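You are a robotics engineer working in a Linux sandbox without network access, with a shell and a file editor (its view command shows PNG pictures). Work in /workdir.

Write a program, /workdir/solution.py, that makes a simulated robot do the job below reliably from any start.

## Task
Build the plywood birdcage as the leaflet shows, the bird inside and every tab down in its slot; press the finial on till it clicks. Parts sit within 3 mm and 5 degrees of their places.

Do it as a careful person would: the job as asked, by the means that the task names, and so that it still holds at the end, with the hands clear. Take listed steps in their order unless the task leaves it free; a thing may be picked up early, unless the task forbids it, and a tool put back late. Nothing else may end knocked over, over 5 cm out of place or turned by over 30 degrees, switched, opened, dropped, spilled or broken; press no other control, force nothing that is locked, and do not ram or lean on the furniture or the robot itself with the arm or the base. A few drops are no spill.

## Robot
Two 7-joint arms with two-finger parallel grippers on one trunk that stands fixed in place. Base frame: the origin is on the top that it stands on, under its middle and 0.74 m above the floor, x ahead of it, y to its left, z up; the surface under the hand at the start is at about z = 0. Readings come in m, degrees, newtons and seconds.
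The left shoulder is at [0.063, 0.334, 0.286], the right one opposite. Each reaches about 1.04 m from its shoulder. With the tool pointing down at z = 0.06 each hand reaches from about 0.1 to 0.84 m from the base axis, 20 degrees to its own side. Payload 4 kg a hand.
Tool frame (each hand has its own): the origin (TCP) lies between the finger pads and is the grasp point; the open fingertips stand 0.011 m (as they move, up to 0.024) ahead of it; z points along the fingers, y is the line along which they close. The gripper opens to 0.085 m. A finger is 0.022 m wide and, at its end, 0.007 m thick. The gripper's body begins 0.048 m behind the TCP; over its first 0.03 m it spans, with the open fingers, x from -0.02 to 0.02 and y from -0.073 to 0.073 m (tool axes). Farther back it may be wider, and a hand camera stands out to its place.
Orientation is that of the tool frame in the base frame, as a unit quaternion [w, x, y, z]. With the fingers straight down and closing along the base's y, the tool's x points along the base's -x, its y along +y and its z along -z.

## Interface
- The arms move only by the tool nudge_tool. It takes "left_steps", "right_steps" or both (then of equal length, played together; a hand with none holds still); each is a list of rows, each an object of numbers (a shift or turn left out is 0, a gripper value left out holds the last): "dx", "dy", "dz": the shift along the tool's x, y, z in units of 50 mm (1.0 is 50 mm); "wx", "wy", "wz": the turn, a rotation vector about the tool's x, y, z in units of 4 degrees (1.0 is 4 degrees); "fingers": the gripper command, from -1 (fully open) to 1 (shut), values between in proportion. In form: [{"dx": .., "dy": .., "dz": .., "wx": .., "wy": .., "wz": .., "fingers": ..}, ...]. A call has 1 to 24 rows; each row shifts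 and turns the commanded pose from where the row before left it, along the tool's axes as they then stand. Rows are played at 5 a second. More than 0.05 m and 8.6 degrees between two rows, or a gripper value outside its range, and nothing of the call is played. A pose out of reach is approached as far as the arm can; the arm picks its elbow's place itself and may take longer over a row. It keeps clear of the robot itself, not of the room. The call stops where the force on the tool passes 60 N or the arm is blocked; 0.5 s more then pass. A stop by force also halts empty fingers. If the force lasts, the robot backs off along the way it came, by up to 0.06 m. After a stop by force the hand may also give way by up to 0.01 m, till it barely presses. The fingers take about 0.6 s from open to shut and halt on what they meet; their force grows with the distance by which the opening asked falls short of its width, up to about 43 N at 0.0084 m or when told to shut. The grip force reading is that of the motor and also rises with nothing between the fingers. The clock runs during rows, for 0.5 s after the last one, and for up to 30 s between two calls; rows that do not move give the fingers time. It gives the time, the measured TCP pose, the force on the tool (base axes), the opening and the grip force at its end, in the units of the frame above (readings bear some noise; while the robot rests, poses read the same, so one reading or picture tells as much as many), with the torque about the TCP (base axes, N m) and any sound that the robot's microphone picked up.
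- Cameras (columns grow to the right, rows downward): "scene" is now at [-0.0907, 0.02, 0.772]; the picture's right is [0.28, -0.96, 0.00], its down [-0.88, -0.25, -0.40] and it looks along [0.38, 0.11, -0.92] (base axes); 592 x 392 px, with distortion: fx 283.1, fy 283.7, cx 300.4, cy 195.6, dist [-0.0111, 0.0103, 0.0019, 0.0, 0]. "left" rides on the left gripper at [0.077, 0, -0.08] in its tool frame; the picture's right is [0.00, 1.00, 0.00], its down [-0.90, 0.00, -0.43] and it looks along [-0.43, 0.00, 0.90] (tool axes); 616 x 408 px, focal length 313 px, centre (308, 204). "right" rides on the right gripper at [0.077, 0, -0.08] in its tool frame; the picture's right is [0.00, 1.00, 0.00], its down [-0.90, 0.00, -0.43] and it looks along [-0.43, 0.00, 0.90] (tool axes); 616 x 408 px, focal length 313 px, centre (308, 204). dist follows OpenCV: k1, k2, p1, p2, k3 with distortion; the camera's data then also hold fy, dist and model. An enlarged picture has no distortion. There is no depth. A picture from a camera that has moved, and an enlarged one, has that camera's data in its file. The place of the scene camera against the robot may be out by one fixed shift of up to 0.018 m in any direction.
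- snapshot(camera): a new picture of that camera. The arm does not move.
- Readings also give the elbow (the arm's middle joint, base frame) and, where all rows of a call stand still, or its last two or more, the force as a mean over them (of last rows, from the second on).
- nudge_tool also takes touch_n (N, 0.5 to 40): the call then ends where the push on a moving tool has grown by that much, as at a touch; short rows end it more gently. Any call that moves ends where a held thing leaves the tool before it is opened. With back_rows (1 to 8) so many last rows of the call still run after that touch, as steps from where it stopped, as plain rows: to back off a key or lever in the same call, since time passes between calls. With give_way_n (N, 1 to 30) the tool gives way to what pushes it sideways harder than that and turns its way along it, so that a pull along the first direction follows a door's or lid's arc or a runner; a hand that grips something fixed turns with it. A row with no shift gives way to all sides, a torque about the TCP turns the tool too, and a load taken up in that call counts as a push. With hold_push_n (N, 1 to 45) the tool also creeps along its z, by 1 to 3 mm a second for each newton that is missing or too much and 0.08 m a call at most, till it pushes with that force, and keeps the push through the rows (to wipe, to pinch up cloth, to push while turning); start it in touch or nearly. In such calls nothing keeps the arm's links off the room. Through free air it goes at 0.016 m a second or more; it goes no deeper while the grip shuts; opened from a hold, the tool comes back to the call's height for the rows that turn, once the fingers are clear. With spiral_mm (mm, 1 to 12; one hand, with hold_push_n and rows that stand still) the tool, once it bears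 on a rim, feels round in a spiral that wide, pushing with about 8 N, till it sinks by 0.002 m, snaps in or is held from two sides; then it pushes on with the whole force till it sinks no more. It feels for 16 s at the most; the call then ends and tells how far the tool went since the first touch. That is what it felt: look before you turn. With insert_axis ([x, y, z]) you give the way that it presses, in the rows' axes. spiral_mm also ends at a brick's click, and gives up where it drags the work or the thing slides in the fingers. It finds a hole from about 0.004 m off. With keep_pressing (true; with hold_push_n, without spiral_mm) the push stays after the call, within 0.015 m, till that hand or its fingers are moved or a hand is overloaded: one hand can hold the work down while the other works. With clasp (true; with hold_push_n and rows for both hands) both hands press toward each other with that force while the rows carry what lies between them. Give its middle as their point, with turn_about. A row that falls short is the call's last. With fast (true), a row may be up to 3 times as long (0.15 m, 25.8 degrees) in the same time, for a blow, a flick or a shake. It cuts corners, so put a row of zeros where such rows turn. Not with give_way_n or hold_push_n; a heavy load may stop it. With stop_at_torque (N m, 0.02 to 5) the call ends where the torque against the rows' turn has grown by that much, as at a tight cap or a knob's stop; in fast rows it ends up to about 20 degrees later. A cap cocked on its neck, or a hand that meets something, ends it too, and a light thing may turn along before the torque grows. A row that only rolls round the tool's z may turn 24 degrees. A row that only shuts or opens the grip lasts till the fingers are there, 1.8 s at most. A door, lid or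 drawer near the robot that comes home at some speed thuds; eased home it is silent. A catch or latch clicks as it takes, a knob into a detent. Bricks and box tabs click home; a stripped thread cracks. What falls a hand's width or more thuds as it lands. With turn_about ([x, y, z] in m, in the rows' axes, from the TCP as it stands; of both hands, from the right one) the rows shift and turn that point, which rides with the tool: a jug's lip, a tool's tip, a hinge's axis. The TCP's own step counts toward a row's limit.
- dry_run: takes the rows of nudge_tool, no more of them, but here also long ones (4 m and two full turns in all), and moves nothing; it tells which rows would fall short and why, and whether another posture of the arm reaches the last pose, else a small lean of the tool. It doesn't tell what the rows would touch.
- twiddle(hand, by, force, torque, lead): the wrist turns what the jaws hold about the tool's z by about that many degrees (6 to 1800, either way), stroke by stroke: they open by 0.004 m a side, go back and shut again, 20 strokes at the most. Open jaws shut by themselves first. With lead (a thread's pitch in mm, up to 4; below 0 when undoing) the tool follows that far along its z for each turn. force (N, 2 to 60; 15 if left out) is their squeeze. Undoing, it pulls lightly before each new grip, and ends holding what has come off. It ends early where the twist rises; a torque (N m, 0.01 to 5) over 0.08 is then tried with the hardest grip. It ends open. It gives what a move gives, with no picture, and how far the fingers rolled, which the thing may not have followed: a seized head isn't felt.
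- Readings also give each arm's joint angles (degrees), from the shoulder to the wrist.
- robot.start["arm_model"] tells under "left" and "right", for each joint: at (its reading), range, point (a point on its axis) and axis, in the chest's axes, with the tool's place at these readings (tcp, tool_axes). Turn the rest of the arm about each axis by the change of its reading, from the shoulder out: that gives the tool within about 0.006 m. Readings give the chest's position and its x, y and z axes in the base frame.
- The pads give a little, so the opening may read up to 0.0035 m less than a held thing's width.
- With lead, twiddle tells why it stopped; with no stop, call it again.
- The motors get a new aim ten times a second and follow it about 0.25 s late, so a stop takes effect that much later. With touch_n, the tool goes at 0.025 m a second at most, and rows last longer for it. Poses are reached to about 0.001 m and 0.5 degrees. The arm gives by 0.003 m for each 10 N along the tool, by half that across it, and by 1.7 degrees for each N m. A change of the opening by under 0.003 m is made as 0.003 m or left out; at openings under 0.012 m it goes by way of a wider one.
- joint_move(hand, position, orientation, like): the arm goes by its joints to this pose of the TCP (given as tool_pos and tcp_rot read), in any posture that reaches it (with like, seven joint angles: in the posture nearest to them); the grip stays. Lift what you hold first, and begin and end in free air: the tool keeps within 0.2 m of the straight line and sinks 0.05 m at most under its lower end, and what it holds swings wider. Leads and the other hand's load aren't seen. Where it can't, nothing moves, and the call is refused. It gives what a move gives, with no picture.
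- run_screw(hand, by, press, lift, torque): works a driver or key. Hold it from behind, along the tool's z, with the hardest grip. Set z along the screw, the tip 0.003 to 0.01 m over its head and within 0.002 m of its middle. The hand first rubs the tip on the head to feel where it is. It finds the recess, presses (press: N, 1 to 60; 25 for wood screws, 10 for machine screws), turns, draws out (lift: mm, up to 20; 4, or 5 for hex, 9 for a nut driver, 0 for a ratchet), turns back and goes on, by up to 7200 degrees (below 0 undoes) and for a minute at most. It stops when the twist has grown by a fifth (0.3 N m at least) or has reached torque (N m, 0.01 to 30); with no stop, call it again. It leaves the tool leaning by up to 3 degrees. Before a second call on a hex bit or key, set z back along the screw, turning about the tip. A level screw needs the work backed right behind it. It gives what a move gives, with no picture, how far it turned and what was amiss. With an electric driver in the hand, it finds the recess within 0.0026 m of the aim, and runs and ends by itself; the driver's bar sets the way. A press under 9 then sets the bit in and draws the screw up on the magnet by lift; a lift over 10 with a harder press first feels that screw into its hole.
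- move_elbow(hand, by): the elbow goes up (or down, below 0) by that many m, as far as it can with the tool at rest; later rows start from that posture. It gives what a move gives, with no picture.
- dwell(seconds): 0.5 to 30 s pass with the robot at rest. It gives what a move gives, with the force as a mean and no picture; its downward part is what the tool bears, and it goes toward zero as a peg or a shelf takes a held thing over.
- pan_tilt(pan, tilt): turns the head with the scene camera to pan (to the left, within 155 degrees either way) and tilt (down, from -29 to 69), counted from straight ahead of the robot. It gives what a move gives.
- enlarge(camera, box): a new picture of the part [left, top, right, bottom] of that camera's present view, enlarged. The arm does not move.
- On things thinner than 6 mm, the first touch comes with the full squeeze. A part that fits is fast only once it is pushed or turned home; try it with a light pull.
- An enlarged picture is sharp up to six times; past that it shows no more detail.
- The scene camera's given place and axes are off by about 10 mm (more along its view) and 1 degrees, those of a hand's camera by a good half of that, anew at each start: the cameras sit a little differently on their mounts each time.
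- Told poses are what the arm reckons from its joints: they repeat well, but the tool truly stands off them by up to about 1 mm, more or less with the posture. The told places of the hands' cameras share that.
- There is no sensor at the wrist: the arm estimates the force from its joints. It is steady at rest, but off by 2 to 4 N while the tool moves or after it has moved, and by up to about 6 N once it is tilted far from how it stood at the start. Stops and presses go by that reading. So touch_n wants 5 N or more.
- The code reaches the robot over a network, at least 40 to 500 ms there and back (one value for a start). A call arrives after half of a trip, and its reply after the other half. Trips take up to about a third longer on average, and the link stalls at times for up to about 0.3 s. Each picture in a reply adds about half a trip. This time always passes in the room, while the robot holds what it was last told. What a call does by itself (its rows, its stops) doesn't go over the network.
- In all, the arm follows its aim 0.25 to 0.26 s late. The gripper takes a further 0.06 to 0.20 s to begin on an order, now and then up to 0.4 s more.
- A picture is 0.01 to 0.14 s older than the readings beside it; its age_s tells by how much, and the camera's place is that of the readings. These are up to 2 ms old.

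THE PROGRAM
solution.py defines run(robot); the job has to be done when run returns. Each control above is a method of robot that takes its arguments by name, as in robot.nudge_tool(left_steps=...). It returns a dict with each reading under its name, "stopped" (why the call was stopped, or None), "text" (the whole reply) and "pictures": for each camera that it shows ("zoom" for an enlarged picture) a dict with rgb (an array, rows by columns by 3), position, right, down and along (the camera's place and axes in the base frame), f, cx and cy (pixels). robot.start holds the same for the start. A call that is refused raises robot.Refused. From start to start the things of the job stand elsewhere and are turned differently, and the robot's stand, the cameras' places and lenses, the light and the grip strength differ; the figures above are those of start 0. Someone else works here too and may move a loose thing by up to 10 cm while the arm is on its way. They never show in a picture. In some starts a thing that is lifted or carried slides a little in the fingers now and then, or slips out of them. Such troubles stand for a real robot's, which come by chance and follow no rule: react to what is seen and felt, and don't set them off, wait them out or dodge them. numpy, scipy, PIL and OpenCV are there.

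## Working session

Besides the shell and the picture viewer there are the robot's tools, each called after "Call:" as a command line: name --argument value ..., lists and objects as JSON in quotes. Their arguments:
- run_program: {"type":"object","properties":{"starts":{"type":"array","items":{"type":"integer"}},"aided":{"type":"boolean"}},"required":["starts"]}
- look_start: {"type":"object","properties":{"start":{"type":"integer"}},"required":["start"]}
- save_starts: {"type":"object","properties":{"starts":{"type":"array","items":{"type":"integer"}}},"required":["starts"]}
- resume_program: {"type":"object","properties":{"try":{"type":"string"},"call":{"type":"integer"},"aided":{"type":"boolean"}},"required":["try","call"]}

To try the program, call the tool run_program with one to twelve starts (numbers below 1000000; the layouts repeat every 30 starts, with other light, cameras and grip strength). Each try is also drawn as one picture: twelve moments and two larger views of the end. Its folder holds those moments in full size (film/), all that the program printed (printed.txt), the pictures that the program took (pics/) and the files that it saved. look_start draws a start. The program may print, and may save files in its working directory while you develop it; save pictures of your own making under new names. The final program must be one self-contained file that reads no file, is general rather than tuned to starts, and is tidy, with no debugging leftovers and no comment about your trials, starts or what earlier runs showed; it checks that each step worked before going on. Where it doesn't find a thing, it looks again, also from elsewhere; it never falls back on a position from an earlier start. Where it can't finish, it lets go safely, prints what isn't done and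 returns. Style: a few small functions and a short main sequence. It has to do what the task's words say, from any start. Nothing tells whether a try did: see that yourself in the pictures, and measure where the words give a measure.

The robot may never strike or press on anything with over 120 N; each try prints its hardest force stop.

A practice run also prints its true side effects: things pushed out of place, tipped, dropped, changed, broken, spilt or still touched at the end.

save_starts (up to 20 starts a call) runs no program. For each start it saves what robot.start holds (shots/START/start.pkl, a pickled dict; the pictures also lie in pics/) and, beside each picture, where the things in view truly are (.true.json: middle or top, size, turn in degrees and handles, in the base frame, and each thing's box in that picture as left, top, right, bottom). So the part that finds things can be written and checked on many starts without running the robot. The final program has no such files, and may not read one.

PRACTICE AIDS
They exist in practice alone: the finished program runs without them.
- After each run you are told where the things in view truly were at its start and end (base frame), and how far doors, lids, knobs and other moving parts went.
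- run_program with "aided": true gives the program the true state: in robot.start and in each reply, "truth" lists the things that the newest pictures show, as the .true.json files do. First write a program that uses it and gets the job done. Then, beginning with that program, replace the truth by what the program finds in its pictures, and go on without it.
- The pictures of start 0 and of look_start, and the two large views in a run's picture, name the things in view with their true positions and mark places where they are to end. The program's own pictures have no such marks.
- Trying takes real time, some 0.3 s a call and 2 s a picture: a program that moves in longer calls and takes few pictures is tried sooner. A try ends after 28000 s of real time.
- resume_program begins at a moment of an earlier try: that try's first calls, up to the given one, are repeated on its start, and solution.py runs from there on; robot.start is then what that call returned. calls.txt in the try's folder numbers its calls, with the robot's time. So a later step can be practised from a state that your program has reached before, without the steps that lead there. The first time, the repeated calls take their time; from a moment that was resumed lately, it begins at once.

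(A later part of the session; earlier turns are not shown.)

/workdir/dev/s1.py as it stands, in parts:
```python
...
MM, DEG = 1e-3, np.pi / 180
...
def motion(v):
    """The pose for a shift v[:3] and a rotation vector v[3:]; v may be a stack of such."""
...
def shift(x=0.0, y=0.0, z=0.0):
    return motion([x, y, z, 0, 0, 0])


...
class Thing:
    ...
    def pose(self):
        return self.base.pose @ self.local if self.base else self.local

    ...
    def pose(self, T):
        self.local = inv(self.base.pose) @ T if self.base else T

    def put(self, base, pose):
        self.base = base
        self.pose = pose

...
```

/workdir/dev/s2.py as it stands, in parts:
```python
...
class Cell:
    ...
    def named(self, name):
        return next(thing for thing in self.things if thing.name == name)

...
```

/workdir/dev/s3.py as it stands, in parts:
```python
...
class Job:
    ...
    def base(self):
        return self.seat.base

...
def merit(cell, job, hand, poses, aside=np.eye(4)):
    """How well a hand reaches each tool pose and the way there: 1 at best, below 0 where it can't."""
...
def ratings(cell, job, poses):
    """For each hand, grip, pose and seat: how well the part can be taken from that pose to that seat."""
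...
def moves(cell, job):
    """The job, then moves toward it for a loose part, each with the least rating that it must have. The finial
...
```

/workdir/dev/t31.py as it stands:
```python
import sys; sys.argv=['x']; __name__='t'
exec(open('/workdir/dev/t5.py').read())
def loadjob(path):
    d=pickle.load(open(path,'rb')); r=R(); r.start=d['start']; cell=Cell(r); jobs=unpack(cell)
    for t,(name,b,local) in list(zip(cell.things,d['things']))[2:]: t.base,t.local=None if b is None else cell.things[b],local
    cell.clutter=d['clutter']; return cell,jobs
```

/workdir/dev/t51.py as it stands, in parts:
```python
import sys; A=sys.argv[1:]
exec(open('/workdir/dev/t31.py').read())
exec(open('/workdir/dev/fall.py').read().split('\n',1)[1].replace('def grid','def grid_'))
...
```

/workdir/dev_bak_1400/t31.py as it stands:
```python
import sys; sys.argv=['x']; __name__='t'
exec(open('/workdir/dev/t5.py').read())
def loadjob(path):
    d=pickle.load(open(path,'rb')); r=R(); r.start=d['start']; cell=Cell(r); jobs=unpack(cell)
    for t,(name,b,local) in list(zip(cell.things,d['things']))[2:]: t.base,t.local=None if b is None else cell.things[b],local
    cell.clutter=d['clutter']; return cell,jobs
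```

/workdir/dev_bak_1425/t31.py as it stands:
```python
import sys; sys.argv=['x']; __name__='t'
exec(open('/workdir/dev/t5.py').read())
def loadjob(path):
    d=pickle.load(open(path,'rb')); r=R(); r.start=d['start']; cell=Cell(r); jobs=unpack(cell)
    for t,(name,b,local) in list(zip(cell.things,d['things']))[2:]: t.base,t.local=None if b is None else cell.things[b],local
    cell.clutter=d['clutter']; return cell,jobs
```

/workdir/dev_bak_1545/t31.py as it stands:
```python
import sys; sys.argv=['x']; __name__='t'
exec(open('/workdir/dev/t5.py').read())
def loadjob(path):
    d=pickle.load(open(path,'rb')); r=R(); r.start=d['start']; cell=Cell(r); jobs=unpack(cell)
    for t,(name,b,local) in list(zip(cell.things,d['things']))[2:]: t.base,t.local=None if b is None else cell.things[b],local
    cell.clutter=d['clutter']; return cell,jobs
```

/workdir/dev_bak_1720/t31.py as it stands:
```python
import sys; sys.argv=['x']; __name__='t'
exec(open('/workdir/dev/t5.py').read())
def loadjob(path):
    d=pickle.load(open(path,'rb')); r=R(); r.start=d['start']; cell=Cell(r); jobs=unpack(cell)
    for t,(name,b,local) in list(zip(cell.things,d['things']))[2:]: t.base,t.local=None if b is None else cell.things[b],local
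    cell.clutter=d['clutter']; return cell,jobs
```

Call:
run_program --starts '[1,3,7,10]' --aided true

```text
start 1: the program ran to its end; ended at 1515 s after 458 calls; force stops 0; side effects: none; picture: runs/047_start1/film.png
truly, at the start (base frame, m): cage plinth middle [0.395, 0.028, 0.009], turned 3.0 degrees; cage door middle [0.234, 0.26, 0.06], turned -98.0 degrees; cage side middle [0.294, 0.252, 0.06], turned -98.0 degrees; cage side middle [0.353, 0.244, 0.06], turned -98.0 degrees; cage side middle [0.413, 0.237, 0.06], turned -98.0 degrees; yellow bird middle [0.322, -0.198, 0.04], turned -103.0 degrees; roof frame middle [0.229, -0.203, 0.025], turned -103.0 degrees; slotted arch middle [0.37, -0.236, 0.035], turned -103.0 degrees; spiked arch middle [0.428, -0.249, 0.04], turned -103.0 degrees; yellow finial middle [0.244, -0.086, 0.008], turned 122.0 degrees; parts board middle [0.309, -0.222, 0.011], turned -103.0 degrees; birdcage leaflet middle [0.592, 0.041, 0.133], turned -89.0 degrees; slotted stand middle [0.324, 0.248, 0.009], turned -98.0 degrees; dark arm middle [0.338, -0.368, 0.008], turned 0.0 degrees; masking tape middle [0.623, -0.328, 0.013], turned -90.0 degrees; pale arm middle [0.338, -0.433, 0.008], turned 0.0 degrees
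truly, at the end (base frame, m): cage plinth middle [0.395, 0.027, 0.009], turned 2.0 degrees; cage door middle [0.353, 0.025, 0.06], turned 92.0 degrees; cage side middle [0.397, -0.015, 0.06], turned -178.0 degrees; cage side middle [0.393, 0.069, 0.06], turned 2.0 degrees; cage side middle [0.437, 0.029, 0.06], turned 93.0 degrees; yellow bird middle [0.322, -0.198, 0.04], turned -103.0 degrees; roof frame middle [0.395, 0.027, 0.111], turned -87.0 degrees; slotted arch middle [0.444, -0.141, 0.002], turned 170.0 degrees; spiked arch middle [0.428, -0.249, 0.04], turned -103.0 degrees; yellow finial middle [0.244, -0.086, 0.008], turned 122.0 degrees; button tin middle [0.333, 0.6, 0.008], turned -110.0 degrees; winder foot middle [0.318, -0.673, 0.01], turned -90.0 degrees; ribbon reel middle [0.218, 0.6, 0.008], turned -75.0 degrees; pink mailer right inner wall middle [0.244, 0.726, 0.002], turned to 0.0 degrees (shut 90.0, open 0.0); cross foot middle [0.318, -0.498, 0.01], turned 0.0 degrees; tall peg middle [0.443, -0.853, 0.057], turned -90.0 degrees
truly, parts that move: pink mailer right inner wall turns from 90 (shut) to 0 (open) degrees: 0 at the start, 0 to 0 on the way, 0 at the end
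Setback: a part slipped out of the right hand.
Setback: the door is not in its place.
Setback: a part slipped out of the left hand.
Setback: drill.
Setback: no hand can take the slotted arch.
Setback: no hand can take the slotted arch.
Setback: no hand can take the slotted arch.
Setback: no hand can take the slotted arch.
Setback: no hand can take the slotted arch.
Setback: no hand can take the slotted arch.
Setback: no hand can take the slotted arch.
Setback: no hand can take the slotted arch.
Setback: no hand can take the slotted arch.
Setback: no hand can take the slotted arch.
Setback: no hand can take the slotted arch.
Setback: no hand can take the slotted arch.
Setback: no hand can take the slotted arch.
Setback: no hand can take the slotted arch.
FAILED slotted arch too many setbacks

start 3: the program ran to its end; ended at 1753 s after 368 calls; force stops 0; side effects: none; picture: runs/047_start3/film.png
truly, at the start (base frame, m): cage plinth middle [0.268, 0.013, 0.009], turned 155.0 degrees; cage door middle [0.159, 0.269, 0.06], turned -109.0 degrees; cage side middle [0.215, 0.25, 0.06], turned -109.0 degrees; cage side middle [0.272, 0.231, 0.06], turned -109.0 degrees; cage side middle [0.329, 0.211, 0.06], turned -109.0 degrees; yellow bird middle [0.237, -0.172, 0.04], turned -86.0 degrees; roof frame middle [0.149, -0.204, 0.025], turned -86.0 degrees; slotted arch middle [0.294, -0.194, 0.035], turned -86.0 degrees; spiked arch middle [0.354, -0.19, 0.04], turned -86.0 degrees; yellow finial middle [0.461, -0.059, 0.008], turned -44.0 degrees; birdcage leaflet middle [0.595, -0.029, 0.133], turned -90.0 degrees; parts board middle [0.231, -0.198, 0.011], turned -86.0 degrees; dark arm middle [0.338, -0.368, 0.008], turned 0.0 degrees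; slotted stand middle [0.244, 0.24, 0.009], turned -109.0 degrees; masking tape middle [0.623, -0.328, 0.013], turned -90.0 degrees; pale arm middle [0.338, -0.433, 0.008], turned 0.0 degrees
truly, at the end (base frame, m): cage plinth middle [0.269, 0.013, 0.009], turned 155.0 degrees; cage door middle [0.231, 0.031, 0.06], turned 65.0 degrees; cage side middle [0.252, -0.025, 0.06], turned -25.0 degrees; cage side middle [0.288, 0.051, 0.06], turned -25.0 degrees; cage side middle [0.307, -0.005, 0.06], turned -115.0 degrees; yellow bird middle [0.243, -0.173, 0.04], turned -136.0 degrees; roof frame middle [0.222, -0.083, 0.019], turned -118.0 degrees; slotted arch middle [0.294, -0.194, 0.035], turned -86.0 degrees; spiked arch middle [0.354, -0.19, 0.04], turned -86.0 degrees; yellow finial middle [0.461, -0.059, 0.008], turned -44.0 degrees; slotted stand middle [0.245, 0.24, 0.009], turned -108.0 degrees; winder foot middle [0.318, -0.673, 0.01], turned -90.0 degrees; cross foot middle [0.318, -0.498, 0.01], turned 0.0 degrees; skein winder leaflet middle [0.597, -0.673, 0.133], turned -90.0 degrees; pale arm middle [0.338, -0.433, 0.008], turned 0.0 degrees; button tin middle [0.333, 0.6, 0.008], turned -110.0 degrees
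truly, parts that move: pink mailer right outer wall turns from 90 (shut) to 0 (open) degrees: -0 at the start, -0 to -0 on the way, -0 at the end; pink mailer right inner wall turns from 90 (shut) to 0 (open) degrees: 0 at the start, 0 to 0 on the way, 0 at the end; pink mailer right lid wing turns from 90 (shut) to 0 (open) degrees: 0 at the start, 0 to 0 on the way, 0 at the end; pink mailer right wall top turns from 90 (shut) to 0 (open) degrees: -0 at the start, -0 to -0 on the way, -0 at the end; pink mailer right back ear turns from 90 (shut) to 0 (open) degrees: 0 at the start, 0 to 0 on the way, 0 at the end; pink mailer right front ear turns from 90 (shut) to 0 (open) degrees: -0 at the start, -0 to -0 on the way, -0 at the end; pink mailer back wall turns from 90 (shut) to 0 (open) degrees: -0 at the start, -0 to -0 on the way, -0 at the end
Setback: drill.
Setback: the roof frame was not found.
Setback: the roof frame is not in its place.
OVER TIME

start 7: the program ran to its end; ended at 1120 s after 460 calls; force stops 0; side effects: none; picture: runs/047_start7/film.png
truly, at the start (base frame, m): cage plinth middle [0.369, 0.125, 0.009], turned 70.0 degrees; cage door middle [0.215, 0.277, 0.06], turned -85.0 degrees; cage side middle [0.275, 0.281, 0.06], turned -85.0 degrees; cage side middle [0.335, 0.286, 0.06], turned -85.0 degrees; cage side middle [0.395, 0.291, 0.06], turned -85.0 degrees; yellow bird middle [0.338, -0.113, 0.04], turned -111.0 degrees; roof frame middle [0.244, -0.105, 0.025], turned -111.0 degrees; slotted arch middle [0.38, -0.156, 0.035], turned -111.0 degrees; spiked arch middle [0.436, -0.177, 0.04], turned -111.0 degrees; yellow finial middle [0.221, 0.055, 0.008], turned 162.0 degrees; slotted stand middle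 [0.305, 0.284, 0.009], turned -85.0 degrees; parts board middle [0.321, -0.134, 0.011], turned -111.0 degrees; birdcage leaflet middle [0.627, 0.096, 0.133], turned -92.0 degrees; dark arm middle [0.388, -0.318, 0.008], turned 0.0 degrees; masking tape middle [0.673, -0.278, 0.013], turned -90.0 degrees; pale arm middle [0.388, -0.383, 0.008], turned 0.0 degrees
truly, at the end (base frame, m): cage plinth middle [0.369, 0.125, 0.009], turned 70.0 degrees; cage door middle [0.33, 0.139, 0.06], turned -110.0 degrees; cage side middle [0.357, 0.093, 0.02], turned -20.0 degrees; cage side middle [0.384, 0.165, 0.06], turned -20.0 degrees; cage side middle [0.408, 0.108, 0.062], turned -109.0 degrees; yellow bird middle [0.338, -0.113, 0.04], turned -97.0 degrees; roof frame middle [0.368, 0.118, 0.116], turned 71.0 degrees; slotted arch middle [0.373, 0.114, 0.14], turned -109.0 degrees; spiked arch middle [0.437, -0.178, 0.04], turned 69.0 degrees; yellow finial middle [0.221, 0.055, 0.008], turned 162.0 degrees; winder foot middle [0.368, -0.623, 0.01], turned -90.0 degrees; ribbon reel middle [0.268, 0.65, 0.008], turned -75.0 degrees; button tin middle [0.383, 0.65, 0.008], turned -110.0 degrees; cross foot middle [0.368, -0.448, 0.01], turned 0.0 degrees; peg board middle [0.381, -0.858, 0.013], turned -90.0 degrees; skein winder leaflet middle [0.647, -0.623, 0.133], turned -90.0 degrees
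truly, parts that move: pink mailer right front ear turns from 90 (shut) to 0 (open) degrees: -0 at the start, -0 to -0 on the way, -0 at the end; pink mailer right lid wing turns from 90 (shut) to 0 (open) degrees: 0 at the start, 0 to 0 on the way, 0 at the end
Setback: drill.
Setback: drill.
Setback: drill.
Setback: the plinth is not where it was.
Setback: the plinth is not where it was.
Setback: the plinth is not where it was.
Setback: the plinth is not where it was.
Setback: the plinth is not where it was.
Setback: the plinth is not where it was.
Setback: the plinth is not where it was.
Setback: the plinth is not where it was.
Setback: the plinth is not where it was.
Setback: the plinth is not where it was.
Setback: the plinth is not where it was.
Setback: the plinth is not where it was.
Setback: the plinth is not where it was.
Setback: the plinth is not where it was.
FAILED spiked arch too many setbacks

start 10: the program ran to its end; ended at 1319 s after 418 calls; force stops 0; side effects: none; picture: runs/047_start10/film.png
truly, at the start (base frame, m): cage plinth middle [0.213, 0.035, 0.009], turned 90.0 degrees; cage door middle [0.258, 0.238, 0.06], turned -109.0 degrees; cage side middle [0.315, 0.219, 0.06], turned -109.0 degrees; cage side middle [0.371, 0.2, 0.06], turned -109.0 degrees; cage side middle [0.428, 0.18, 0.06], turned -109.0 degrees; yellow bird middle [0.253, -0.17, 0.04], turned -80.0 degrees; roof frame middle [0.169, -0.211, 0.025], turned -80.0 degrees; slotted arch middle [0.311, -0.186, 0.035], turned -80.0 degrees; spiked arch middle [0.37, -0.175, 0.04], turned -80.0 degrees; yellow finial middle [0.424, 0.027, 0.008], turned 25.0 degrees; birdcage leaflet middle [0.591, 0.042, 0.133], turned -89.0 degrees; slotted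 stand middle [0.343, 0.209, 0.009], turned -109.0 degrees; parts board middle [0.25, -0.196, 0.011], turned -80.0 degrees; dark arm middle [0.338, -0.368, 0.008], turned 0.0 degrees; masking tape middle [0.623, -0.328, 0.013], turned -90.0 degrees; pale arm middle [0.338, -0.433, 0.008], turned 0.0 degrees
truly, at the end (base frame, m): cage plinth middle [0.214, 0.034, 0.009], turned 90.0 degrees; cage door middle [0.172, 0.033, 0.06], turned -90.0 degrees; cage side middle [0.215, -0.008, 0.06], turned 0.0 degrees; cage side middle [0.214, 0.075, 0.06], turned -180.0 degrees; cage side middle [0.256, 0.034, 0.06], turned -90.0 degrees; yellow bird middle [0.252, -0.168, 0.04], turned -80.0 degrees; roof frame middle [0.215, 0.033, 0.111], turned -90.0 degrees; slotted arch middle [0.318, -0.139, 0.016], turned -82.0 degrees; spiked arch middle [0.37, -0.174, 0.04], turned -80.0 degrees; yellow finial middle [0.424, 0.027, 0.008], turned 25.0 degrees; winder foot middle [0.318, -0.673, 0.01], turned -90.0 degrees; button tin middle [0.333, 0.6, 0.008], turned -110.0 degrees; ribbon reel middle [0.218, 0.6, 0.008], turned -75.0 degrees; cross foot middle [0.318, -0.498, 0.01], turned 0.0 degrees; pink mailer right inner wall middle [0.244, 0.726, 0.002], turned to 0.0 degrees (shut 90.0, open 0.0); pink mailer right back ear middle [0.32, 0.793, 0.002], turned to 0.0 degrees (shut 90.0, open 0.0)
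truly, parts that move: pink mailer right inner wall turns from 90 (shut) to 0 (open) degrees: 0 at the start, 0 to 0 on the way, 0 at the end; pink mailer right outer wall turns from 90 (shut) to 0 (open) degrees: -0 at the start, -0 to -0 on the way, -0 at the end; pink mailer right lid wing turns from 90 (shut) to 0 (open) degrees: 0 at the start, 0 to 0 on the way, 0 at the end; pink mailer right back ear turns from 90 (shut) to 0 (open) degrees: 0 at the start, 0 to 0 on the way, 0 at the end
Setback: drill.
Setback: the plinth is not where it was.
Setback: the plinth is not where it was.
Setback: the plinth is not where it was.
Setback: the plinth is not where it was.
Setback: drill.
Setback: no hand can take the slotted arch.
Setback: no hand can take the slotted arch.
Setback: no hand can take the slotted arch.
Setback: no hand can take the slotted arch.
Setback: no hand can take the slotted arch.
Setback: no hand can take the slotted arch.
Setback: no hand can take the slotted arch.
Setback: no hand can take the slotted arch.
Setback: no hand can take the slotted arch.
Setback: no hand can take the slotted arch.
Setback: no hand can take the slotted arch.
Setback: no hand can take the slotted arch.
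Setback: no hand can take the slotted arch.
Setback: no hand can take the slotted arch.
FAILED slotted arch too many setbacks
```

```bash
cd /workdir; cat dev/lg.sh; grep -n "DRILL" runs/047_*/log.txt | cut -c1-170; echo; awk '/DRILL DROP slotted/{f=1} f' runs/047_start1/log.txt | cut -c1-210 | head -50
```

```text
#!/bin/bash
# lg.sh RUNDIR FROM TO [pattern to drop]
awk -v a=$2 -v b=$3 '$1>=a && $1<=b' $1/log.txt | grep -vE "${4:-scan (plinth|stand|board)|settle (left|right)|check_grip|SAVED|changed \[}" | sed -e 's/  */ /g; s/\([[ ]\)-\?0\.00\b/\10/g' | cut -c1-210
runs/047_start1/log.txt:296:336   779    DRILL DROP slotted arch [393.34 -87.15 168.67 -1.10 11.04 161.36]
runs/047_start10/log.txt:175:195   422    DRILL DROP roof frame [220.44 26.80 139.94 0.06 -0.00 -89.66]
runs/047_start10/log.txt:262:295   687    DRILL DROP slotted arch [281.01 -115.97 206.91 -0.01 -0.15 -83.35]
runs/047_start3/log.txt:177:202   479    DRILL DROP roof frame [223.52 -86.84 126.82 -0.28 -0.05 -114.71]
runs/047_start7/log.txt:173:198   407    DRILL DROP roof frame [395.27 208.85 241.91 -0.18 -0.13 -109.58]
runs/047_start7/log.txt:240:270   579    DRILL DROP slotted arch [368.51 125.39 131.22 0.00 0.06 -109.79]
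runs/047_start7/log.txt:266:295   635    DRILL DROP spiked arch [383.20 42.04 195.03 0.22 -0.22 -176.91]

336   779    DRILL DROP slotted arch [393.34 -87.15 168.67 -1.10 11.04 161.36]
336   779    TROUBLE drill
336   779  regroup
342   792    scan board 0.83 [-0.00 -0.00 0.00 0.00 0.00 0.00]
342   792    best board [0.85 0.85] moved 3.3 [307.70 -218.93 0.29 0.02 -0.00 -103.27]
342   792    scan stand 0.92 [0.00 0.00 0.00 0.00 0.00 0.00]
342   792    best stand [0.98 0.98] moved 1.8 [320.93 246.10 -0.01 0.01 -0.00 -96.79]
342   792    scan plinth 0.75 [-0.00 0.00 0.00 0.00 0.00 0.00]
342   792    best plinth [0.78 0.78] moved 3.1 [391.68 26.57 -0.27 0.02 -0.00 -87.40]
342   792  search slotted arch
343   792    changes [[0.43, -0.14], [0.48, -0.15], [0.38, -0.13], [0.44, -0.19], [0.46, -0.1], [0.39, -0.18]] TRUE slotted arch-est [54.68 -54.68 -187.82] yaw 170.0 tilt 90
344   792    changes [[0.37, 0.02], [0.43, -0.14], [0.48, -0.15], [0.38, -0.13], [0.4, 0.06], [0.42, 0.01]] TRUE slotted arch-est [54.68 -54.68 -187.82] yaw 170.0 tilt 90
346   802    best slotted arch [0.79 0.79 0.79 0.78] moved 26.0 [445.88 -120.28 4.40 -87.15 -0.07 170.62]
348   816    best slotted arch [0.87 0.87 0.87 0.86] moved 4.7 [447.04 -120.53 8.91 -91.94 2.01 169.93]
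348   816  plan job NONE  calls 0
348   816  plan raise NONE  calls 0
348   816  plan lay0 NONE  calls 0
348   816  plan lay1 NONE  calls 0
348   816  plan topple NONE  calls 0
348   816  plan job NONE  calls 0
348   816  plan raise NONE  calls 0
348   816  plan lay0 NONE  calls 0
348   816  plan lay1 NONE  calls 0
348   816  plan topple NONE  calls 0
348   816  regroup
350   844    scan board 0.83 [-0.00 -0.00 0.00 0.00 0.00 0.00]
350   844    best board [0.85 0.85] moved 3.3 [307.70 -218.94 0.30 0.02 -0.00 -103.28]
350   844    scan stand 0.92 [0.00 0.00 0.00 0.00 0.00 0.00]
350   844    best stand [0.98 0.98] moved 1.8 [320.93 246.11 -0.01 0.01 -0.01 -96.78]
350   844    scan plinth 0.75 [-0.00 0.00 0.00 0.00 0.00 0.00]
350   844    best plinth [0.78 0.78] moved 3.1 [391.70 26.56 -0.28 0.02 -0.00 -87.42]
350   844  search slotted arch
351   844    changes [[0.44, -0.14], [0.39, -0.13], [0.49, -0.15], [0.41, -0.18], [0.46, -0.19], [0.47, -0.1]] TRUE slotted arch-est [0.69 0.64 -6.18] yaw 170.0 tilt 90
352   844    changes [[0.44, -0.14], [0.37, 0.02], [0.39, -0.13], [0.49, -0.15], [0.41, -0.18], [0.46, -0.19]] TRUE slotted arch-est [0.69 0.64 -6.18] yaw 170.0 tilt 90
355   854    best slotted arch [0.78 0.78 0.77 0.77] moved 11.9 [446.50 -119.98 4.24 -87.66 -0.58 170.64]
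357   870    best slotted arch [0.88 0.87 0.87 0.86] moved 2.2 [446.58 -120.91 6.25 -88.87 0.53 170.30]
357   870  plan job NONE  calls 0
357   870  plan raise NONE  calls 0
357   870  plan lay0 NONE  calls 0
357   870  plan lay1 NONE  calls 0
357   870  plan topple NONE  calls 0
357   870  plan job NONE  calls 0
357   870  plan raise NONE  calls 0
357   870  plan lay0 NONE  calls 0
357   870  plan lay1 NONE  calls 0
357   870  plan topple NONE  calls 0
357   870  regroup
359   897    scan board 0.84 [-0.00 -0.00 0.00 0.00 0.00 0.00]
359   897    best board [0.85 0.85] moved 3.3 [307.74 -218.88 0.29 0.02 -0.00 -103.26]
359   897    scan stand 0.92 [0.00 0.00 0.00 0.00 0.00 0.00]
```

```bash
cd /workdir; awk '/DRILL DROP slotted/{f=1} f' runs/047_start10/log.txt | cut -c1-210 | head -40
```

```text
295   687    DRILL DROP slotted arch [281.01 -115.97 206.91 -0.01 -0.15 -83.35]
295   687    TROUBLE drill
295   687  regroup
302   701    scan board 0.87 [-10.00 -5.00 0.00 0.00 0.00 -0.00]
302   701    best board [0.81 0.81] moved 7.7 [244.85 -189.15 -0.19 -0.01 0.00 -80.76]
302   701    scan stand 0.83 [5.00 0.00 0.00 0.00 0.00 0.00]
302   701    best stand [0.85 0.84] moved 5.8 [343.09 204.05 -0.30 -0.01 -0.01 -109.69]
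302   701    scan plinth 0.80 [0.00 0.00 0.00 0.00 0.00 -0.00]
302   701    best plinth [0.84 0.84] moved 2.0 [215.05 32.35 -0.36 -0.00 0.01 -90.14]
302   701  search slotted arch
303   701    changes [[0.31, -0.11], [0.35, -0.14], [0.26, -0.1], [0.3, -0.16], [0.3, -0.06], [0.35, -0.08]] TRUE slotted arch-est [36.70 -22.79 -212.16] yaw -82.0 tilt 90
304   701    changes [[0.31, -0.11], [0.18, 0.03], [0.35, -0.14], [0.18, 0.08], [0.26, -0.1], [0.3, -0.16]] TRUE slotted arch-est [36.70 -22.79 -212.16] yaw -82.0 tilt 90
306   710    best slotted arch [0.82 0.82 0.81 0.81] moved 42.1 [297.26 -140.91 19.14 -91.55 1.33 -82.53]
308   723    best slotted arch [0.83 0.83 0.82 0.82] moved 2.4 [297.97 -143.13 18.79 -89.06 -1.64 -81.53]
308   723  plan job NONE  calls 0
308   723  plan raise NONE  calls 0
308   723  plan lay0 NONE  calls 0
308   723  plan lay1 NONE  calls 0
308   723  plan topple NONE  calls 0
308   723  plan job NONE  calls 0
308   723  plan raise NONE  calls 0
308   723  plan lay0 NONE  calls 0
308   723  plan lay1 NONE  calls 0
308   723  plan topple NONE  calls 0
308   723  regroup
310   744    scan board 0.90 [-5.00 -5.00 0.00 0.00 0.00 -0.00]
310   744    best board [0.83 0.81] moved 7.7 [244.83 -189.14 -0.19 -0.01 0.00 -80.80]
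310   744    scan stand 0.83 [5.00 0.00 0.00 0.00 0.00 0.00]
310   744    best stand [0.84 0.83] moved 5.9 [343.23 203.96 -0.30 -0.01 -0.01 -109.73]
310   744    scan plinth 0.80 [0.00 0.00 0.00 0.00 0.00 -0.00]
310   744    best plinth [0.85 0.85] moved 2.0 [215.12 32.43 -0.36 -0.00 0.00 -90.02]
310   744  search slotted arch
311   744    changes [[0.32, -0.12], [0.29, -0.08], [0.32, -0.17], [0.27, -0.13], [0.37, -0.13], [0.35, -0.08]] TRUE slotted arch-est [-1.18 0.96 -3.15] yaw -82.0 tilt 90
312   744    changes [[0.32, -0.12], [0.18, 0.03], [0.29, -0.08], [0.32, -0.17], [0.27, -0.13], [0.37, -0.13]] TRUE slotted arch-est [-1.18 0.96 -3.15] yaw -82.0 tilt 90
314   754    best slotted arch [0.80 0.79 0.79 0.79] moved 18.2 [297.24 -140.68 19.38 -92.80 1.51 -82.70]
316   768    best slotted arch [0.84 0.84 0.84 0.84] moved 1.8 [297.78 -142.37 19.40 -88.39 -0.91 -81.79]
316   768  plan job NONE  calls 0
316   768  plan raise NONE  calls 0
316   768  plan lay0 NONE  calls 0
316   768  plan lay1 NONE  calls 0
```

```bash
cd /workdir; cat dev/ovm.py; python - <<'EOF'
import cv2,numpy as np
ims=[cv2.imread(p) for p in ('runs/047_start1/ov346.jpg','runs/047_start1/ov343.jpg','runs/047_start10/ov306.jpg','runs/047_start10/ov303.jpg')]
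ims=[cv2.resize(i,(616,408)) for i in ims]
cv2.imwrite('/tmp/m.png',np.vstack([np.hstack(ims[:2]),np.hstack(ims[2:])]))
EOF
```

```text
import sys,cv2,glob
exec(open('/workdir/dev/fall.py').read().split('\n',1)[1])
import numpy as np
R=sys.argv[1]; ims=[]
for n in sys.argv[2:]:
    im=cv2.imread(f'/workdir/runs/{R}/ov{int(n):03d}.jpg')
    if im is None: print('no',n); continue
    cv2.putText(im,n,(8,25),0,.8,(255,0,0),2); ims.append(im)
grid(ims,3 if len(ims)>4 else 2,0.85 if len(ims)>4 else 1,'/tmp/m.png')
```

View /tmp/m.png

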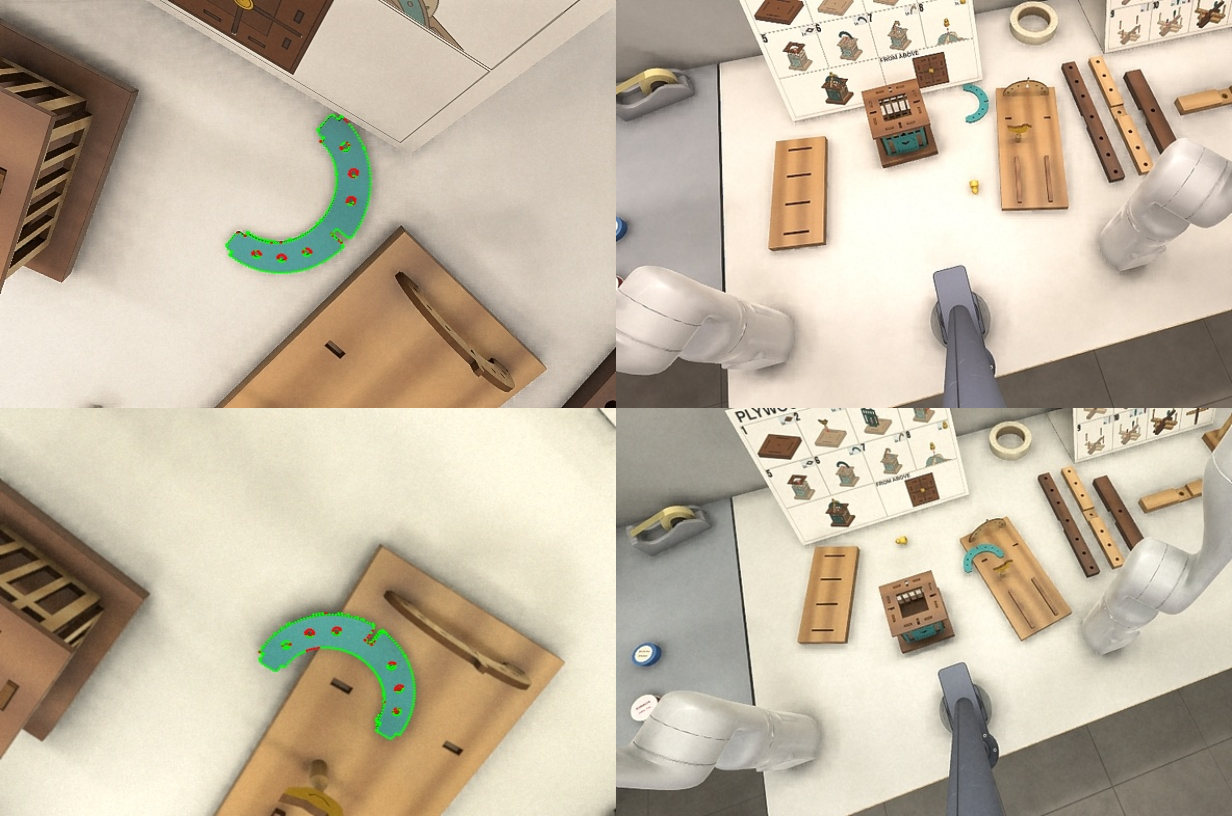

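```bash
cd /workdir; cat > dev/t53.py <<'EOF'
exec(open('/workdir/dev/t31.py').read())
def P(v): return shift(*np.array(v[:3])*MM)@motion([0,0,0,*Rotation.from_euler('xyz',v[3:],degrees=True).as_rotvec()])
ims=[]
for run,v in (('047_start1',[447.04,-120.53,8.91,-91.94,2.01,169.93]),('047_start10',[297.97,-143.13,18.79,-89.06,-1.64,-81.53])):
    cell,jobs=loadjob(f'runs/{run}/job6.pkl'); job=jobs[6]; job.part.put(None,P(v))
    ims.append(cv2.resize((255*(cell.clutter.values>0)).astype(np.uint8)[::-1,::-1],None,fx=1,fy=1))
    for move,least in moves(cell,job):
        t=time.time()
        take=np.array([[merit(cell,move,h,[job.part.pose@g])[0] for g in move.how.grips] for h in cell.hands])
        print(run,len(move.seats),'take',take.max(1).round(2),'all',ratings(cell,move,[job.part.pose]).max(initial=0).round(2),round(time.time()-t,1))
cv2.imwrite('/tmp/m.png',np.hstack(ims))
EOF
python dev/t53.py
```

```text
047_start1 2 take [-7.79 -7.79] all 0.0 0.0
047_start1 6 take [0.36 0.94] all 0.0 0.9
047_start1 0 take [1.   0.54] all 0.0 1.9
047_start1 0 take [0.99 0.84] all 0.0 2.6
047_start1 0 take [-6.72 -6.72] all 0.0 0.0
047_start10 2 take [-5.84 -5.84] all 0.0 0.0
047_start10 6 take [-0.87  1.  ] all 0.0 0.8
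047_start10 0 take [0.97 0.86] all 0.0 1.3
047_start10 0 take [1.   0.88] all 0.0 1.9
047_start10 0 take [-5.64 -5.64] all 0.0 0.0
```

View /tmp/m.png

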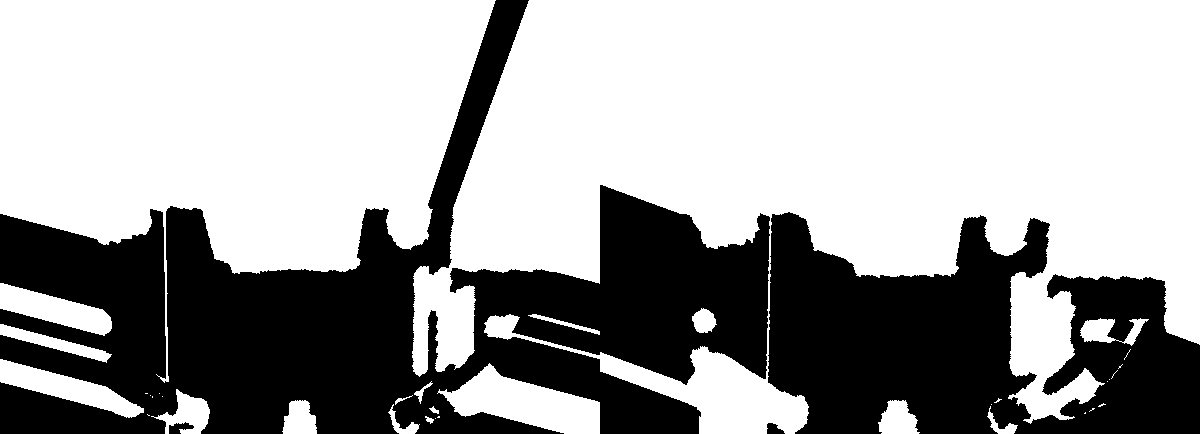

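```bash
cd /workdir; cat > dev/t53.py <<'EOF'
exec(open('/workdir/dev/t31.py').read())
def P(v): return shift(*np.array(v[:3])*MM)@motion([0,0,0,*Rotation.from_euler('xyz',v[3:],degrees=True).as_rotvec()])
np.set_printoptions(linewidth=200,suppress=True)
for run,v in (('047_start1',[447.04,-120.53,8.91,-91.94,2.01,169.93]),('047_start10',[297.97,-143.13,18.79,-89.06,-1.64,-81.53])):
  for bird in (0,1):
    cell,jobs=loadjob(f'runs/{run}/job6.pkl'); job=jobs[6]; job.part.put(None,P(v))
    if bird: jobs[0].part.put(cell.named('plinth'),jobs[0].places[0].pose)
    for k,(move,least) in enumerate(moves(cell,job)):
        if k==1:
            print([s.base.name for s in move.seats])
            for h in cell.hands:
                print(h.side,np.array([merit(cell,move,h,[s.pose@g for s in move.seats]) for g in move.how.grips]).max(0).round(2))
        if k>0: print(run,bird,len(move.seats),'all',ratings(cell,move,[job.part.pose]).max(initial=0).round(2))
EOF
python dev/t53.py
```

```text
['board', 'board', 'roof frame', 'roof frame', 'roof frame', 'roof frame']
left [-0.29 -0.29 -3.74 -3.74 -3.74 -3.74]
right [-0.29 -0.29 -3.74 -3.74 -3.74 -3.74]
047_start1 0 6 all 0.0
047_start1 0 0 all 0.0
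047_start1 0 0 all 0.0
047_start1 0 0 all 0.0
['board', 'board', 'roof frame', 'roof frame', 'roof frame', 'roof frame']
left [ 0.16  0.16 -3.74 -3.74 -3.74 -3.74]
right [ 0.73  0.73 -3.74 -3.74 -3.74 -3.74]
047_start1 1 6 all 0.2
047_start1 1 0 all 0.0
047_start1 1 0 all 0.0
047_start1 1 0 all 0.0
['board', 'board', 'roof frame', 'roof frame', 'roof frame', 'roof frame']
left [-0.29 -0.29 -3.74 -3.74 -3.74 -3.74]
right [-0.29 -0.29 -3.74 -3.74 -3.74 -3.74]
047_start10 0 6 all 0.0
047_start10 0 0 all 0.0
047_start10 0 0 all 0.0
047_start10 0 0 all 0.0
['board', 'board', 'roof frame', 'roof frame', 'roof frame', 'roof frame']
left [-0.29 -0.29 -3.74 -3.74 -3.74 -3.74]
right [-0.29 -0.29 -3.74 -3.74 -3.74 -3.74]
047_start10 1 6 all 0.0
047_start10 1 0 all 0.0
047_start10 1 0 all 0.0
047_start10 1 0 all 0.0
```

```bash
cd /workdir; dev/lg.sh runs/047_start3 200 400 | head -90
```

```text
201 477 best plinth [0.89] moved 0.3 [270.05 12.75 0.34 0.06 0 -114.99]
202 479 DRILL DROP roof frame [223.52 -86.84 126.82 -0.28 -0.05 -114.71]
203 481 TROUBLE drill
203 481 regroup
210 499 best board [0.86 0.79] moved 5.3 [234.42 -195.22 0.07 -0.01 -0.01 -85.70]
210 499 best stand [0.99 0.99] moved 3.3 [243.04 237.97 -0.20 0 -0.01 -108.14]
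210 499 best plinth [0.78 0.78] moved 1.0 [271.01 12.56 -0.20 0 0 -114.67]
210 499 search roof frame
211 499 changes [[0.22, -0.09], [0.17, -0.1], [0.25, -0.13], [0.19, -0.05], [0.27, -0.08], [0.2, -0.14]] TRUE roof frame-est [-1.44 3.75 -170.62] yaw -118.0 tilt 2
212 499 changes [[0.28, -0.02], [0.23, -0.08], [0.31, 0.02], [0.23, -0.03], [0.19, -0.11], [0.28, -0.07]] TRUE roof frame-est [-1.44 3.75 -170.62] yaw -118.0 tilt 2
214 509 best roof frame [0.58 0.58 0.57 0.57] moved 8.6 [221.85 -82.91 16.54 0.13 2.25 -118.37]
216 525 best roof frame [0 0 0 0] moved 0.0 [221.85 -82.91 16.54 0.13 2.25 -118.37]
218 529 best roof frame [0 0 0 0] moved 0.0 [170.06 -99.90 12.00 0.13 2.25 -118.37]
220 540 best roof frame [0 0 0 0] moved 0.0 [250.06 -129.90 12.00 0.13 2.25 -118.37]
222 550 best roof frame [0.57 0.57 0.57 0.57] moved 170.4 [222.10 -83.08 16.28 0.84 1.67 -118.19]
224 565 best roof frame [0 0 0 0] moved 0.0 [222.10 -83.08 16.28 0.84 1.67 -118.19]
228 579 best roof frame [0.25 0.24 0.24 0.24] moved 0.0 [270.03 12.86 108.34 0.84 1.67 -118.19]
233 612 best roof frame [0 0 0 0] moved 0.0 [149.06 -205.26 22.57 0.84 1.67 -118.19]
235 624 best roof frame [0.19 0.18 0.18 0.17] moved 0.0 [280.08 -19.94 12.00 0.84 1.67 -118.19]
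237 638 best roof frame [0.57 0.57 0.57 0.57] moved 8.7 [223.23 -82.45 16.68 -2.24 0.34 151.66]
239 653 best roof frame [0 0 0 0] moved 0.0 [223.23 -82.45 16.68 -2.24 0.34 151.66]
241 658 best roof frame [0.24 0.23 0.23 0.22] moved 0.0 [220.07 -89.91 12.00 -2.24 0.34 151.66]
243 690 best roof frame [0.21 0.21 0.20 0.19] moved 0.0 [170.07 -99.91 12.00 -2.24 0.34 151.66]
245 719 best roof frame [0.26 0.26 0.26 0.21] moved 0.0 [250.07 -129.91 12.00 -2.24 0.34 151.66]
247 744 best roof frame [0.33 0.33 0.32 0.30] moved 0.0 [223.51 -86.65 186.62 -2.24 0.34 151.66]
251 783 best roof frame [0.30 0.29 0.29 0.28] moved 0.0 [270.02 12.90 108.34 -2.24 0.34 151.66]
255 826 best roof frame [0.23 0.22 0.22 0.22] moved 0.0 [149.05 -205.22 22.57 -2.24 0.34 151.66]
258 857 best roof frame [0.33 0.33 0.33 0.32] moved 0.0 [280.07 -19.91 12.00 -2.24 0.34 151.66]
260 889 best roof frame [0.23 0.23 0.22 0.22] moved 0.0 [230.07 -79.91 12.00 -2.24 0.34 151.66]
262 923 best roof frame [0.25 0.24 0.24 0.23] moved 0.0 [220.07 -89.91 12.00 -2.24 0.34 151.66]
264 949 best roof frame [0.23 0.22 0.21 0.20] moved 0.0 [170.07 -99.91 12.00 -2.24 0.34 151.66]
266 973 best roof frame [0.23 0.21 0.18 0.17] moved 0.0 [250.07 -129.91 12.00 -2.24 0.34 151.66]
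268 997 best roof frame [0.31 0.31 0.30 0.29] moved 0.0 [223.51 -86.65 186.62 -2.24 0.34 151.66]
275 1042 best roof frame [0.30 0.29 0.28 0.27] moved 0.0 [270.02 12.90 108.34 -2.24 0.34 151.66]
281 1086 best roof frame [0.34 0.28 0.27 0.27] moved 0.0 [149.05 -205.22 22.57 -2.24 0.34 151.66]
284 1110 best roof frame [0.25 0.25 0.25 0.24] moved 0.0 [280.07 -19.91 12.00 -2.24 0.34 151.66]
286 1140 best roof frame [0.26 0.24 0.24 0.23] moved 0.0 [230.07 -79.91 12.00 -2.24 0.34 151.66]
286 1140 TROUBLE the roof frame was not found
286 1140 regroup
290 1176 best board [0.60 0.60] moved 4.7 [233.42 -195.35 0.15 0 -0.01 -85.53]
290 1176 best stand [0.99 0.99] moved 3.2 [243.05 237.98 -0.21 0 -0.01 -108.14]
290 1176 best plinth [0.77 0.76] moved 1.1 [271.14 12.75 -0.25 0 0 -114.53]
290 1176 plan job roof frame left k3 seat [269.95 12.80 108.34 0.06 0 -114.99] on plinth calls 0
290 1176 pick roof frame
295 1193 best board [0.55 0.54] moved 2.8 [228.58 -198.67 0.27 0 0 -86.30]
298 1198 best board [0.81] moved 4.8 [233.31 -198.19 0.58 -0.01 -0.01 -86.14]
298 1198 best roof frame [0.16] moved 0.0 [151.00 -203.74 22.59 -0.01 -0.01 -86.14]
298 1198 best roof frame [0.16 0.12 0.12 0.11] moved 0.0 [151.00 -203.74 22.59 -0.01 -0.01 -86.14]
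298 1198 TROUBLE the roof frame is not in its place
298 1198 regroup
304 1217 best board [0.78 0.78] moved 3.2 [233.67 -194.97 0.09 0 -0.01 -85.72]
304 1217 best stand [0.99 0.99] moved 3.3 [243.00 237.98 -0.20 0 -0.01 -108.15]
304 1217 best plinth [0.76 0.76] moved 1.0 [271.06 12.68 -0.25 0 0 -114.52]
304 1217 search roof frame
305 1217 changes [[0.21, -0.11], [0.21, -0.06], [0.26, -0.1], [0.16, -0.1], [0.24, -0.15], [0.18, -0.15]] TRUE roof frame-est [71.00 120.73 -6.59] yaw -118.0 tilt 2
306 1217 changes [[0.21, -0.1], [0.24, -0.06], [0.27, -0.02], [0.26, -0.11], [0.18, -0.06], [0.16, -0.11]] TRUE roof frame-est [71.00 120.73 -6.59] yaw -118.0 tilt 2
308 1228 best roof frame [0.57 0.57 0.57 0.57] moved 31.4 [222.56 -81.73 17.52 -1.81 -1.16 61.72]
310 1243 best roof frame [0.51 0.51 0 0] moved 0.0 [222.56 -81.73 17.52 -1.81 -1.16 61.72]
312 1247 best roof frame [0.55 0.55 0.55 0.55] moved 0.0 [210.11 -59.99 12.00 -1.81 -1.16 61.72]
314 1265 best roof frame [0.61 0.61 0.60 0.37] moved 42.1 [222.14 -82.36 16.49 -0.18 -2.27 61.46]
316 1280 best roof frame [0 0 0 0] moved 0.0 [222.14 -82.36 16.49 -0.18 -2.27 61.46]
318 1284 best roof frame [0 0 0 0] moved 0.0 [151.06 -203.64 22.60 -0.18 -2.27 61.46]
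323 1310 best roof frame [0.27 0.24 0.23 0.22] moved 0.0 [270.01 12.90 108.34 -0.18 -2.27 61.46]
328 1344 best roof frame [0 0 0 0] moved 0.0 [151.06 -203.64 22.60 -0.18 -2.27 61.46]
330 1355 best roof frame [0.58 0.57 0.57 0.56] moved 21.3 [222.56 -83.47 17.04 0.43 2.02 -118.35]
332 1370 best roof frame [0 0 0 0] moved 0.0 [222.56 -83.47 17.04 0.43 2.02 -118.35]
334 1374 best roof frame [0.52 0.52 0.52 0.52] moved 0.0 [240.07 -59.92 12.00 0.43 2.02 -118.35]
336 1388 best roof frame [0.23 0.23 0.23 0.22] moved 0.0 [210.07 -109.92 12.00 0.43 2.02 -118.35]
338 1414 best roof frame [0.26 0.23 0.22 0.22] moved 0.0 [210.07 -59.92 12.00 0.43 2.02 -118.35]
340 1446 best roof frame [0.25 0.23 0.22 0.22] moved 0.0 [260.07 -99.92 12.00 0.43 2.02 -118.35]
342 1473 best roof frame [0.25 0.25 0.24 0.23] moved 0.0 [151.07 -203.65 22.60 0.43 2.02 -118.35]
347 1514 best roof frame [0.29 0.28 0.28 0.28] moved 0.0 [270.02 12.89 108.34 0.43 2.02 -118.35]
352 1561 best roof frame [0.24 0.23 0.21 0.21] moved 0.0 [151.07 -203.65 22.60 0.43 2.02 -118.35]
354 1586 best roof frame [0.25 0.25 0.23 0.23] moved 0.0 [210.07 -99.92 12.00 0.43 2.02 -118.35]
356 1617 best roof frame [0.24 0.23 0.23 0.23] moved 0.0 [240.07 -59.92 12.00 0.43 2.02 -118.35]
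358 1649 best roof frame [0.29 0.29 0.29 0.26] moved 0.0 [210.07 -109.92 12.00 0.43 2.02 -118.35]
360 1672 best roof frame [0.25 0.25 0.24 0.24] moved 0.0 [210.07 -59.92 12.00 0.43 2.02 -118.35]
362 1695 best roof frame [0.33 0.24 0.23 0.23] moved 0.0 [260.07 -99.92 12.00 0.43 2.02 -118.35]
364 1718 best roof frame [0.38 0.38 0.38 0.38] moved 0.0 [151.07 -203.65 22.60 0.43 2.02 -118.35]
```

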